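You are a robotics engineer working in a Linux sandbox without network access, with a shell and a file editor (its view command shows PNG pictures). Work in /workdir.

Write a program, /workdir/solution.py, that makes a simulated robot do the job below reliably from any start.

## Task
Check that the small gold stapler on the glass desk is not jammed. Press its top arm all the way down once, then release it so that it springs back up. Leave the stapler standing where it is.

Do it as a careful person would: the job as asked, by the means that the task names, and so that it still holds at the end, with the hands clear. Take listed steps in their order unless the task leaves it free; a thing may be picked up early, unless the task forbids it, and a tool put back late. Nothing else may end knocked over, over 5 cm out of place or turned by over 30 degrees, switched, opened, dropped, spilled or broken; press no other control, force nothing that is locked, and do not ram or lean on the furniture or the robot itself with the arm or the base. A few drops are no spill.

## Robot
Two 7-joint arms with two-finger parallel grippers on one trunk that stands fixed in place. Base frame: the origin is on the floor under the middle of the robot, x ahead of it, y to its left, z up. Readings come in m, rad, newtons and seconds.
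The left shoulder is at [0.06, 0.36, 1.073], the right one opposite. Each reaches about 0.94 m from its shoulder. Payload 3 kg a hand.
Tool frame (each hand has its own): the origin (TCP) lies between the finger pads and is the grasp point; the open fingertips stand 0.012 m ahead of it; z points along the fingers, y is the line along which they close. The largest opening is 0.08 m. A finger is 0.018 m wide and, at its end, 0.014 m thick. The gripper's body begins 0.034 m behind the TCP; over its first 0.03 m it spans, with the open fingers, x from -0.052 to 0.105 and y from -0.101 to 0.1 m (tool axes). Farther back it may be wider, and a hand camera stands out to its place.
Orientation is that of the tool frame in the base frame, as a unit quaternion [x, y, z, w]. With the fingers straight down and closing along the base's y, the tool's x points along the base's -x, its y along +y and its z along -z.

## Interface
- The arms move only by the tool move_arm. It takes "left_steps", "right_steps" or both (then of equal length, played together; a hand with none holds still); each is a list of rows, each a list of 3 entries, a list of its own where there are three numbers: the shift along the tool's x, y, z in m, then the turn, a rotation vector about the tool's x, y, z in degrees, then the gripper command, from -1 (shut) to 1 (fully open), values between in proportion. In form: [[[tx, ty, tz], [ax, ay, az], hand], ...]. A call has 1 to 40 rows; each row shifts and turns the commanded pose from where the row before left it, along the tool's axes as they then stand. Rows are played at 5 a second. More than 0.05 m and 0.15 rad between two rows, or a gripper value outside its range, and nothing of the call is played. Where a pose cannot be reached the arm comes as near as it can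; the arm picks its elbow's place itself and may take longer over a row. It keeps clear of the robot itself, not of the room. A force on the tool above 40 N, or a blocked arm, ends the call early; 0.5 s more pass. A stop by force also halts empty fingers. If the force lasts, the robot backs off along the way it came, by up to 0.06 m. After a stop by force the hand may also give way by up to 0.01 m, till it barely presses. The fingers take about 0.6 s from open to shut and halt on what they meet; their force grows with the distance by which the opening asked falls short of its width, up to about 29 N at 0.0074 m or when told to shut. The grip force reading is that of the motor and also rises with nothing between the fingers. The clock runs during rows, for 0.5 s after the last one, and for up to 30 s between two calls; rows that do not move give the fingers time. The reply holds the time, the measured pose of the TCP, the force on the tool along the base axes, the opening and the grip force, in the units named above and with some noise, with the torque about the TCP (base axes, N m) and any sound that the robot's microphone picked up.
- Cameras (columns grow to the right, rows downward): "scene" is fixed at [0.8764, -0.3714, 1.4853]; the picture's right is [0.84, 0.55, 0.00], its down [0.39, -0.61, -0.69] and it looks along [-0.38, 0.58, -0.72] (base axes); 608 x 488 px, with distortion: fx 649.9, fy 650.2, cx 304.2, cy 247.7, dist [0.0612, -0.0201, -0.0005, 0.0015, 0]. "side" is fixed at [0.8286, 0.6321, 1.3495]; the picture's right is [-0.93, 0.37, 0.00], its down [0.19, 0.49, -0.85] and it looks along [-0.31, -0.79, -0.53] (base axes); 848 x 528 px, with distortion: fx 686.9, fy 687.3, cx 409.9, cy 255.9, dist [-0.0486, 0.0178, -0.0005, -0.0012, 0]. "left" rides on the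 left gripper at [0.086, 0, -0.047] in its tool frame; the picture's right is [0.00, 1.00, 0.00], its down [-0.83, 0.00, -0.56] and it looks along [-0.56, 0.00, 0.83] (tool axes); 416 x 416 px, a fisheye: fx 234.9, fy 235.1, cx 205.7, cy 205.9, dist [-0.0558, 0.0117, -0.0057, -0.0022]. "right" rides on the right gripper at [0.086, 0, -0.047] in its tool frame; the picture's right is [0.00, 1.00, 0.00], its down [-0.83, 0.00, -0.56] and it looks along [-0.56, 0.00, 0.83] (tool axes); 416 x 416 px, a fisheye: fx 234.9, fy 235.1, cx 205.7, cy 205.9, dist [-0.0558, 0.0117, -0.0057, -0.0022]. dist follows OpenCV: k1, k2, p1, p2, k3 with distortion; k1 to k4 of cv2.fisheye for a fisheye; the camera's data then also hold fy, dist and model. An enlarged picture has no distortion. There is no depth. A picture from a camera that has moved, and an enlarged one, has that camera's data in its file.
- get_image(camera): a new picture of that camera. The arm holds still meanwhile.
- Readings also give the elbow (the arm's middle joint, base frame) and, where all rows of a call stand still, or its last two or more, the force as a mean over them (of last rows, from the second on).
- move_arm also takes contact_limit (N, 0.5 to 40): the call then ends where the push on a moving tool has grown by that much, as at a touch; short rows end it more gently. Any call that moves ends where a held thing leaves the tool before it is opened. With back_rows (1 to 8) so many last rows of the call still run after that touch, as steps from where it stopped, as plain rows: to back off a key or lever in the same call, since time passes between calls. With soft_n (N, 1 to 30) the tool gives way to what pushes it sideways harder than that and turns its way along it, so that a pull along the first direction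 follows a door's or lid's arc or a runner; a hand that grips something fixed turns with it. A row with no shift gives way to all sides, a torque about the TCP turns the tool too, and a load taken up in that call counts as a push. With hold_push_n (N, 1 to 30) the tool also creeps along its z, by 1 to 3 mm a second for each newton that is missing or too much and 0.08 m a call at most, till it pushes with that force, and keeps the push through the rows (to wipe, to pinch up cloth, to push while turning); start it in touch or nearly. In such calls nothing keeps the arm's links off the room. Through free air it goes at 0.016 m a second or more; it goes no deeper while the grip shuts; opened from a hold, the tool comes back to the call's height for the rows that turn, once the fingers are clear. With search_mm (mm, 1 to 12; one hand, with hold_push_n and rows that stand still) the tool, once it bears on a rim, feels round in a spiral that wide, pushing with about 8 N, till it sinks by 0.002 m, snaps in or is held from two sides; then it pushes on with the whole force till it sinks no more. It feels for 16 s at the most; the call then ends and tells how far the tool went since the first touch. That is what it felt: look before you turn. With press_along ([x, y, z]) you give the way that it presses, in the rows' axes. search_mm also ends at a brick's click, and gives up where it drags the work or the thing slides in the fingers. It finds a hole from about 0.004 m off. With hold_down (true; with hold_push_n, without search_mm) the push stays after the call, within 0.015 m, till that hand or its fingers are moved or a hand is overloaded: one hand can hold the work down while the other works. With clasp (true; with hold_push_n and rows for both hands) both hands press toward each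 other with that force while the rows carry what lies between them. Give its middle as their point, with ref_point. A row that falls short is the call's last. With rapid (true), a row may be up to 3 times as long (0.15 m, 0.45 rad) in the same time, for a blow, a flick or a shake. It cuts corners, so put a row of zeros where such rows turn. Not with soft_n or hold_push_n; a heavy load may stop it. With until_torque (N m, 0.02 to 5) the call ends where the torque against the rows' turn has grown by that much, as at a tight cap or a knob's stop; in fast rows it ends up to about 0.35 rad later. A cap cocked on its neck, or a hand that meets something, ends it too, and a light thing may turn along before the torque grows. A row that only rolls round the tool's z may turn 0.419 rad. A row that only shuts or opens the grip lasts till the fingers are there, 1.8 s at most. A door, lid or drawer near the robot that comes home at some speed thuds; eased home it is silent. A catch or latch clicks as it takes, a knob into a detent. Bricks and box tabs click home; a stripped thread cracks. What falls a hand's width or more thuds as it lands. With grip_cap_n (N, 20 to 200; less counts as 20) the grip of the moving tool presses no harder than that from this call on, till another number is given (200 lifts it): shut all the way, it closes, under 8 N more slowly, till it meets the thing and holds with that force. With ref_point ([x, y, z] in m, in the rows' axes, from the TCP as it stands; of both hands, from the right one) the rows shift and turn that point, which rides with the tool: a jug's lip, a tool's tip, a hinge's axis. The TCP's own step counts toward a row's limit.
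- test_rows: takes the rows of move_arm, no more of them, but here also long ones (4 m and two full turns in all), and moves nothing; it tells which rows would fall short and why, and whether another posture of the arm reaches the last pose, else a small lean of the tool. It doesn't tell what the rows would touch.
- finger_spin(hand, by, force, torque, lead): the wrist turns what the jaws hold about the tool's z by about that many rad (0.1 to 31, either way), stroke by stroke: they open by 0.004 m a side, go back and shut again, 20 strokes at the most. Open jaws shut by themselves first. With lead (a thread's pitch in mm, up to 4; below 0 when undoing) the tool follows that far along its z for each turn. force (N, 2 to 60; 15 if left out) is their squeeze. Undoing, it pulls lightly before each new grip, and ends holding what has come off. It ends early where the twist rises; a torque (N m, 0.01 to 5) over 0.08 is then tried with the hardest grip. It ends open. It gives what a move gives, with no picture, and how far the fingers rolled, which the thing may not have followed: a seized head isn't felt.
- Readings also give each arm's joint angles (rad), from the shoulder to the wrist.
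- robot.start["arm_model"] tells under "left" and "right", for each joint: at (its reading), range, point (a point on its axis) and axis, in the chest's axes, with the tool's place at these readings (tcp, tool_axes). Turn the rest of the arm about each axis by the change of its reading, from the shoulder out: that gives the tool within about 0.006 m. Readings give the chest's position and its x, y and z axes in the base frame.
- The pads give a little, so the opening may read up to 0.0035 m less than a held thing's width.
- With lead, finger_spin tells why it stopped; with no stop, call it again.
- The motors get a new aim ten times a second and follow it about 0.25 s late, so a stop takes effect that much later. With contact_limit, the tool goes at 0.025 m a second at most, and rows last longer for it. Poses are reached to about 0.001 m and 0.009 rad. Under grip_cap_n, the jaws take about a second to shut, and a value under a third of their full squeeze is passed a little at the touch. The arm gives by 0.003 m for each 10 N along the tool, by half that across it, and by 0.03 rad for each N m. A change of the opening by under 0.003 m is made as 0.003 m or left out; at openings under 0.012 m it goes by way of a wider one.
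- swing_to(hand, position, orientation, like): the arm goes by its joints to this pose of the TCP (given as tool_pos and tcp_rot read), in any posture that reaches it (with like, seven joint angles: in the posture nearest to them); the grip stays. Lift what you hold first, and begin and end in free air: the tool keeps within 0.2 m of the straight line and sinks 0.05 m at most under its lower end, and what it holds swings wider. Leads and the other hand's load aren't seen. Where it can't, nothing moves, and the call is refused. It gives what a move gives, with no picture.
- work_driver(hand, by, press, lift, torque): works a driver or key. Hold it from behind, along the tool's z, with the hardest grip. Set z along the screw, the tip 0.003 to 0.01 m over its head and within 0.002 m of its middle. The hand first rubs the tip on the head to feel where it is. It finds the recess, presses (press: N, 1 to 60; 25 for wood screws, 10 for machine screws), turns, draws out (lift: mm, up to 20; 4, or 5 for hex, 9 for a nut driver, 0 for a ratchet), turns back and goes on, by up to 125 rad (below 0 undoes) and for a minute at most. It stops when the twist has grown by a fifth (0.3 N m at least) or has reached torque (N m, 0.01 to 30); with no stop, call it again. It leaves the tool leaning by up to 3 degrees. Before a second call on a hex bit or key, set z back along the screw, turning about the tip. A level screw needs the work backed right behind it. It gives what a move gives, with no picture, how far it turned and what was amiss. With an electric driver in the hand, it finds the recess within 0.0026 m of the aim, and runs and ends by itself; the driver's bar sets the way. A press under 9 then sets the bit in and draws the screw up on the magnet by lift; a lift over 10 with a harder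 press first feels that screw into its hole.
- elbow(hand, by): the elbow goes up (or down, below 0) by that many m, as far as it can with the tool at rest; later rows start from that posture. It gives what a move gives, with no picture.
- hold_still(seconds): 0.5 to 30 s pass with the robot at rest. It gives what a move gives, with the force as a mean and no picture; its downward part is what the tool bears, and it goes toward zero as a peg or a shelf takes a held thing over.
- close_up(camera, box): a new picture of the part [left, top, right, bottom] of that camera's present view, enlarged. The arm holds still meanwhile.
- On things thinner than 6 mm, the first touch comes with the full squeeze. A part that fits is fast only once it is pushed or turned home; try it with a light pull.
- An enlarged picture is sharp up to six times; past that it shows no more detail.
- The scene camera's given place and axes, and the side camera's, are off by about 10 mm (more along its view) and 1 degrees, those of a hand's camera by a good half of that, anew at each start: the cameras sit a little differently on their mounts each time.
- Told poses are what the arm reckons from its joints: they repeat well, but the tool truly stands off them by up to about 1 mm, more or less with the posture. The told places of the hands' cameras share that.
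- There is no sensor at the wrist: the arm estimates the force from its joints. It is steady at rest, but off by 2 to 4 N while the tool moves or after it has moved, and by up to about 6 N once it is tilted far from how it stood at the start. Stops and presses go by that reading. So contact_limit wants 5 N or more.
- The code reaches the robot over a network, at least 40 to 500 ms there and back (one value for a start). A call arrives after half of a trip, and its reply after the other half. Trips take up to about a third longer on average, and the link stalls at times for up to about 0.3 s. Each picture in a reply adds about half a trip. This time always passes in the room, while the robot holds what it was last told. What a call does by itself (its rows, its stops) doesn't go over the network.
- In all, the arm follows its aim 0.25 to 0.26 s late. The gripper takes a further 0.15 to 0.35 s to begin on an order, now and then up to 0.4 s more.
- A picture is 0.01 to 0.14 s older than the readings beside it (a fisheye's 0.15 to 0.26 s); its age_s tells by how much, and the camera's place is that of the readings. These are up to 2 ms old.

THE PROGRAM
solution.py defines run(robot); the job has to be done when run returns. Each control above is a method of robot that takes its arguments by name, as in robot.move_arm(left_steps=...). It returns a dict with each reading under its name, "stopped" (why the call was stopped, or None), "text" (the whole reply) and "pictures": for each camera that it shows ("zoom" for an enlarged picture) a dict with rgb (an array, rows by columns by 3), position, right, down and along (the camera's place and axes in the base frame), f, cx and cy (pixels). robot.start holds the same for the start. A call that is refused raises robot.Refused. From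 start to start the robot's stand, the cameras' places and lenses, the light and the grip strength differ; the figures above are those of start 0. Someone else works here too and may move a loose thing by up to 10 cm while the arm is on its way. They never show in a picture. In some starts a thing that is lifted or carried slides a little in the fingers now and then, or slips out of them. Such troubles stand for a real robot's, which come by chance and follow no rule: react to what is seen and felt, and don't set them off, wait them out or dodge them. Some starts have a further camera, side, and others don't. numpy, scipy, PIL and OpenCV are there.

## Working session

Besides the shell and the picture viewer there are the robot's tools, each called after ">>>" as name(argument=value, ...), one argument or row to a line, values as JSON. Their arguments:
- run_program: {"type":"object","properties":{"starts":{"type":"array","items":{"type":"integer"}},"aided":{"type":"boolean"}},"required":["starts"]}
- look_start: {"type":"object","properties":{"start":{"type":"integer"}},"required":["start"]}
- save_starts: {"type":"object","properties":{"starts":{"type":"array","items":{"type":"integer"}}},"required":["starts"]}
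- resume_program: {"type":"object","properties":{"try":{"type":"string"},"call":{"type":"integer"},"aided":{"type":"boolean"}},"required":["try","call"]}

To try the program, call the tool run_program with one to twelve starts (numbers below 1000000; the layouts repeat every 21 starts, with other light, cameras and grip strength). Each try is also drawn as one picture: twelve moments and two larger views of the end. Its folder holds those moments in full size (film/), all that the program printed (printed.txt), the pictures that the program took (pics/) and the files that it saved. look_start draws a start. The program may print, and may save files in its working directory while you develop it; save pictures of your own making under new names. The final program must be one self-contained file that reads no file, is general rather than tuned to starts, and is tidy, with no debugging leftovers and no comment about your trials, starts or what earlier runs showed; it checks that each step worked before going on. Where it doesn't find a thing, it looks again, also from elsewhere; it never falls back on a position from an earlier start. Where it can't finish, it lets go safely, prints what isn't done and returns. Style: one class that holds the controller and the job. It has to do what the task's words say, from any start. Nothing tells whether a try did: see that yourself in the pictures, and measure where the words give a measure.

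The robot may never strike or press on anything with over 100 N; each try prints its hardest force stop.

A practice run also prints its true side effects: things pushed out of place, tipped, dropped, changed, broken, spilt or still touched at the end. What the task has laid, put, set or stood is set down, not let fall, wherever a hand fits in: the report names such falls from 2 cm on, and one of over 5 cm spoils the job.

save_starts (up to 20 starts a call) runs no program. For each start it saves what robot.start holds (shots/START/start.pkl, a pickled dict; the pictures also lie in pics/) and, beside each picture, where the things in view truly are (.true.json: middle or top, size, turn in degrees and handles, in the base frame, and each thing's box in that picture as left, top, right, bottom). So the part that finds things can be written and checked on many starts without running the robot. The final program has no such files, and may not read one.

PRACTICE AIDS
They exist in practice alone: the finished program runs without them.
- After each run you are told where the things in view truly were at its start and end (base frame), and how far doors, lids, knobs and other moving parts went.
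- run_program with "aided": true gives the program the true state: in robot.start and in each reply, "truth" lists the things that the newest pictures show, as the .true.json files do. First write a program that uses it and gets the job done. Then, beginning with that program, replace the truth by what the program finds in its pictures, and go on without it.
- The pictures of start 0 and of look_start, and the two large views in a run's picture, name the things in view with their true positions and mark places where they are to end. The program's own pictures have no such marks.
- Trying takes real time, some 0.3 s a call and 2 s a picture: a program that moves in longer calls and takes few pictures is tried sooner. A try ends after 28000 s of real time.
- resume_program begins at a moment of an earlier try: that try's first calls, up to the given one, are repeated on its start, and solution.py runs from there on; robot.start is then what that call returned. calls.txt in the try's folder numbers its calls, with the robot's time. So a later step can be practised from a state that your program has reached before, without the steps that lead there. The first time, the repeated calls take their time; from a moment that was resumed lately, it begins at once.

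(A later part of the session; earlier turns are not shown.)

View /workdir/dev/m.png

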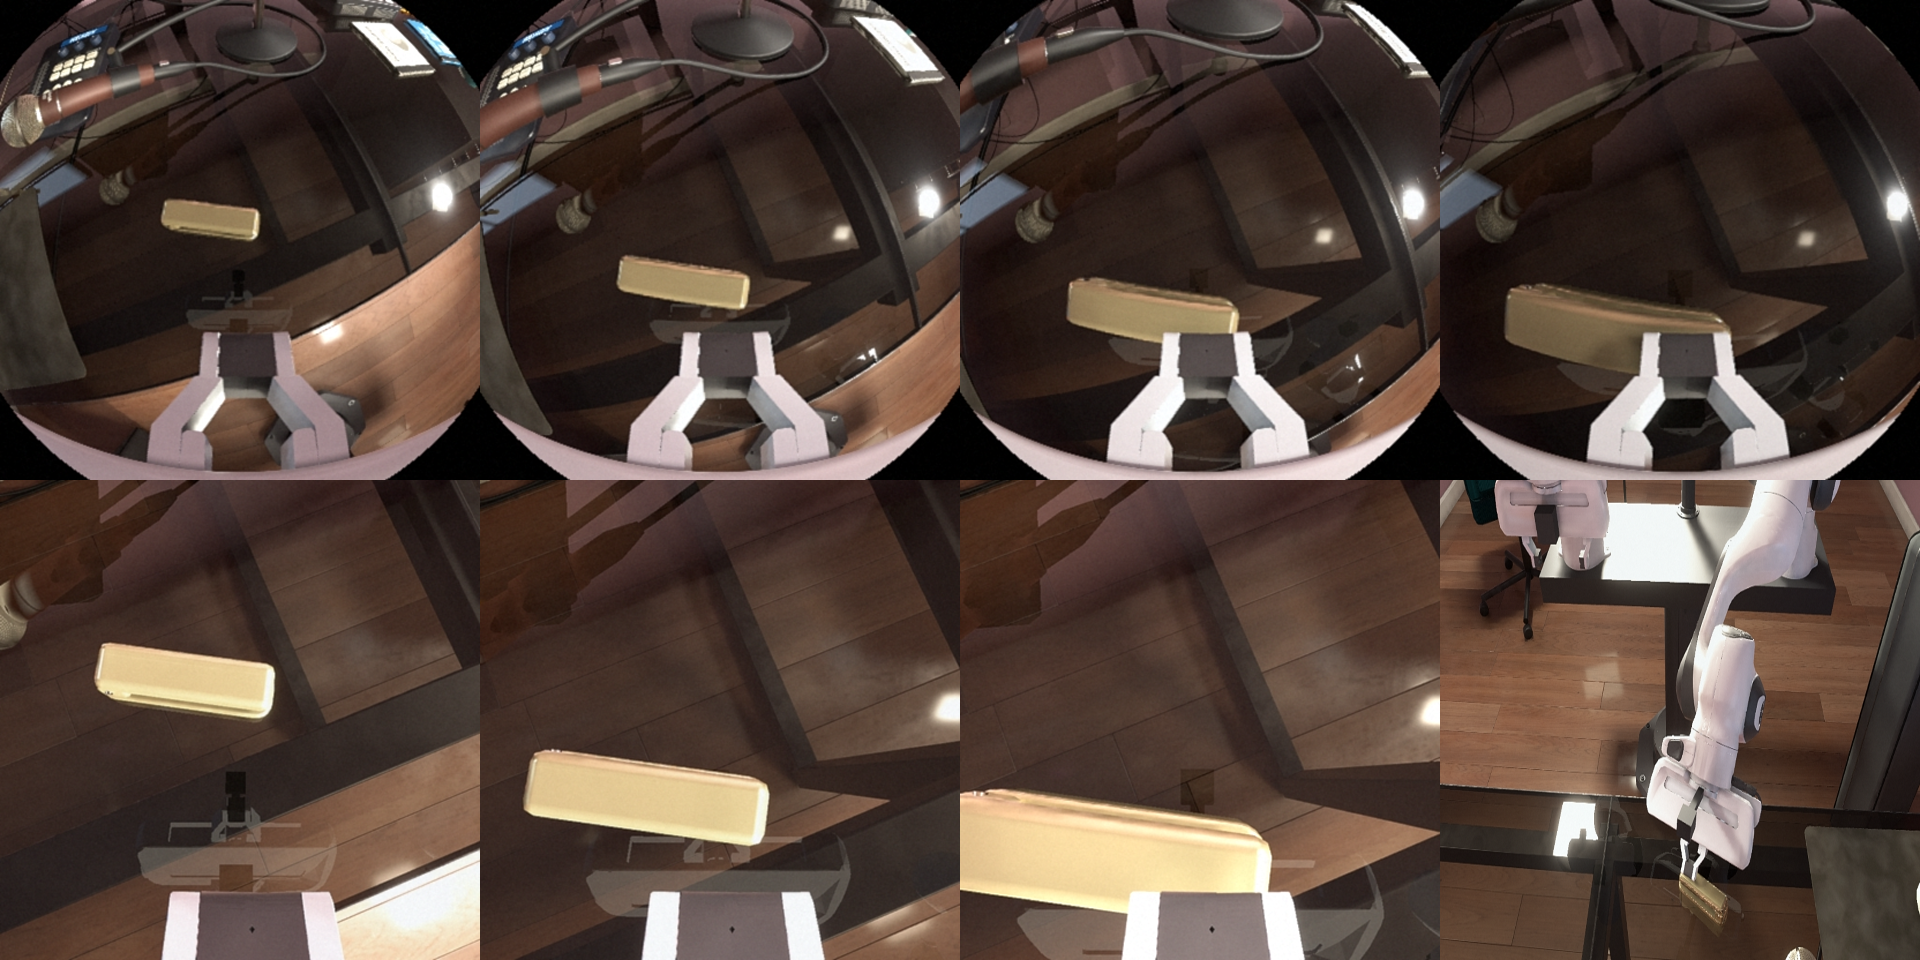

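View /workdir/dev/m3.png

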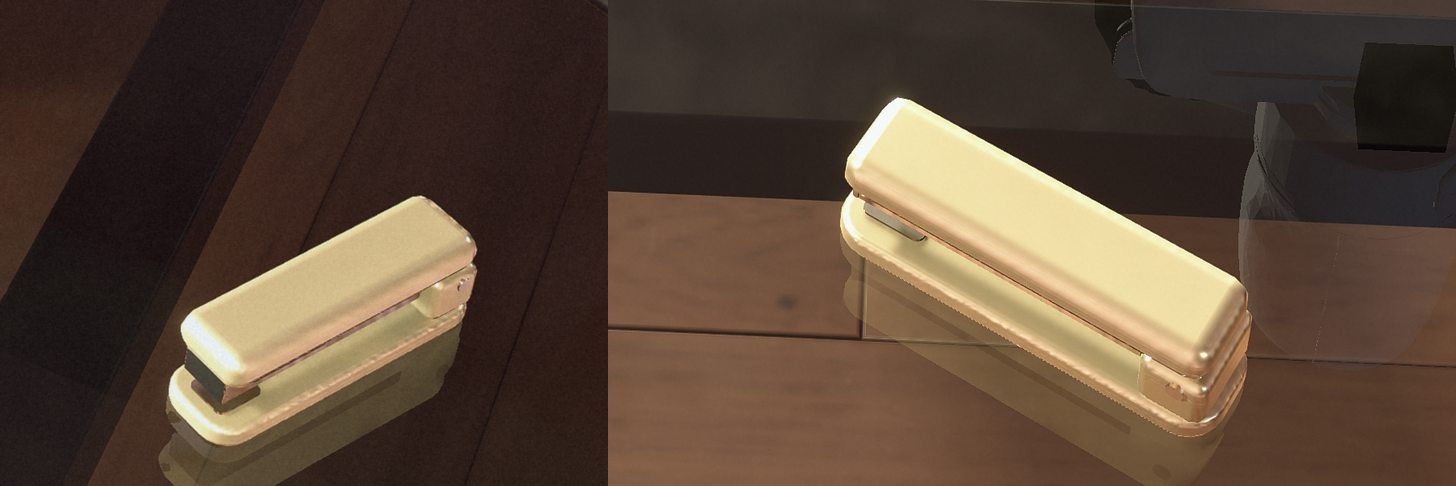

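```bash
cd /workdir; cat > solution.py <<'E'
import numpy as np, pickle, cv2
from scipy.spatial.transform import Rotation as R

def pose(r,h): return np.array(r[h+'_tool_pos']), R.from_quat(r[h+'_tcp_rot'])
def rows(p0,r0,p1,r1,g,step=0.03,turn=0.12):
    rv=(r0.inv()*r1).as_rotvec()
    n=max(1,int(np.ceil(max(np.linalg.norm(p1-p0)/step,np.linalg.norm(rv)/turn))))
    out=[];r=r0
    for k in range(n):
        out.append([r.inv().apply((p1-p0)/n).tolist(),np.degrees(rv/n).tolist(),g]); r=r*R.from_rotvec(rv/n)
    return out
def lean(az,t):
    z=np.array([np.sin(t)*np.cos(az),np.sin(t)*np.sin(az),-np.cos(t)])
    x=np.array([np.cos(t)*np.cos(az),np.cos(t)*np.sin(az),np.sin(t)])
    return R.from_matrix(np.column_stack([x,np.cross(z,x),z]))
def proj(p,X):
    c=np.array([p['right'],p['down'],p['along']])@(X-p['position'])
    K=np.array([[p['f'],0,p['cx']],[0,p['fy'],p['cy']],[0,0,1]])
    return cv2.fisheye.projectPoints(c.reshape(1,1,3),np.zeros(3),np.zeros(3),K,np.array(p['dist']))[0].ravel()
def run(robot):
    log=[]; st={}
    def show(r,tag,q=False):
        log.append((tag,r))
        a=[t for t in r['truth'] if t['name']=='stapler arm']
        if a:
            a=a[0]
            if 'C' in st and np.linalg.norm(st['C']-a['centre'])>0.005: print('MOVED',tag,r.get('time_s'),st['C'],a['centre'],a['axis'],r.get('left_tool_pos'))
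            st['C']=np.array(a['centre']); st['H']=np.array(a['handles'][0]); st['now']=a['now']
        if q: print(tag,r['stopped'],r.get('left_tool_pos'),r.get('left_mean force'),st['now'],st['C'])
        return r
    s=show(robot.start,'start')
    az=np.arctan2(st['H'][1]-0.36,st['H'][0]-0.06)
    r=robot.move_arm(left_steps=[[[0,0,0],[0,0,20],-1]]*9); show(r,'roll')
    p,q=pose(r,'left')
    Q=lean(az,np.radians(42))
    u=np.array([np.cos(az),np.sin(az),0]); w=np.array([-u[1],u[0],0])
    cam=Q.apply([0.086,0,-0.047]); tip=Q.apply([-0.009,0,0.012])
    still=[[[0,0,0],[0,0,0],-1]]
    for k,(back,side,up) in enumerate([(0.22,0,0.27),(0.16,0,0.17),(0.03,0,0.25),(0.02,0,0.16)]):
        P=st['C']+[0,0,0.007+up]-back*u+side*w-cam
        r=robot.move_arm(left_steps=rows(p,q,P,Q,-1)+still); show(r,f'go{k}'); p,q=P,Q
        r=show(robot.get_image(camera='left'),f'img{k}')
        x,y=proj(r['pictures']['left'],st['C']); h=235*0.075/np.hypot(back,up)
        x=np.clip(x,h,416-h); y=np.clip(y,h,416-h)
        show(robot.close_up(camera='left',box=[int(x-h),int(y-h),int(x+h),int(y+h)]),f'zoom{k}')
        if k==1: show(robot.close_up(camera='left',box=[136,256,276,396]),'fingers')
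    for _ in range(3):
        H=st['H']
        P=H+[0,0,0.03]-tip
        r=robot.move_arm(left_steps=rows(p,q,P,Q,-1,step=0.02)+still); show(r,'hover'); p=P
        show(robot.get_image(camera='left'),'img_hover')
        if np.linalg.norm(H-st['H'])<0.003: break
    P=H+[0,0,0.006]-tip
    r=robot.move_arm(left_steps=rows(p,q,P,Q,-1,step=0.01)+still*2); show(r,f'near {P[2]:.4f}',1); p=P
    show(robot.get_image(camera='left'),'img_near')
    for k in range(13):
        P=p+[0,0,-0.003]
        r=robot.move_arm(left_steps=rows(p,q,P,Q,-1)+still*2); show(r,f'step {P[2]:.4f}',1); p=P
        if r['stopped'] or abs(r['left_wrist_force'][2])>28: break
    show(robot.get_image(camera='left'),'img_down')
    for k in range(7):
        P=p+[0,0,0.006]
        r=robot.move_arm(left_steps=rows(p,q,P,Q,-1)+still*2); show(r,f'up {P[2]:.4f}',1); p=P
    P=H+[0,0,0.03]-tip
    r=robot.move_arm(left_steps=rows(p,q,P,Q,-1,step=0.02)+still); show(r,'hover'); p=P
    show(robot.get_image(camera='left'),'img_after')
    pickle.dump(log,open('log.pkl','wb'))
E
```

```text
(no output)
```

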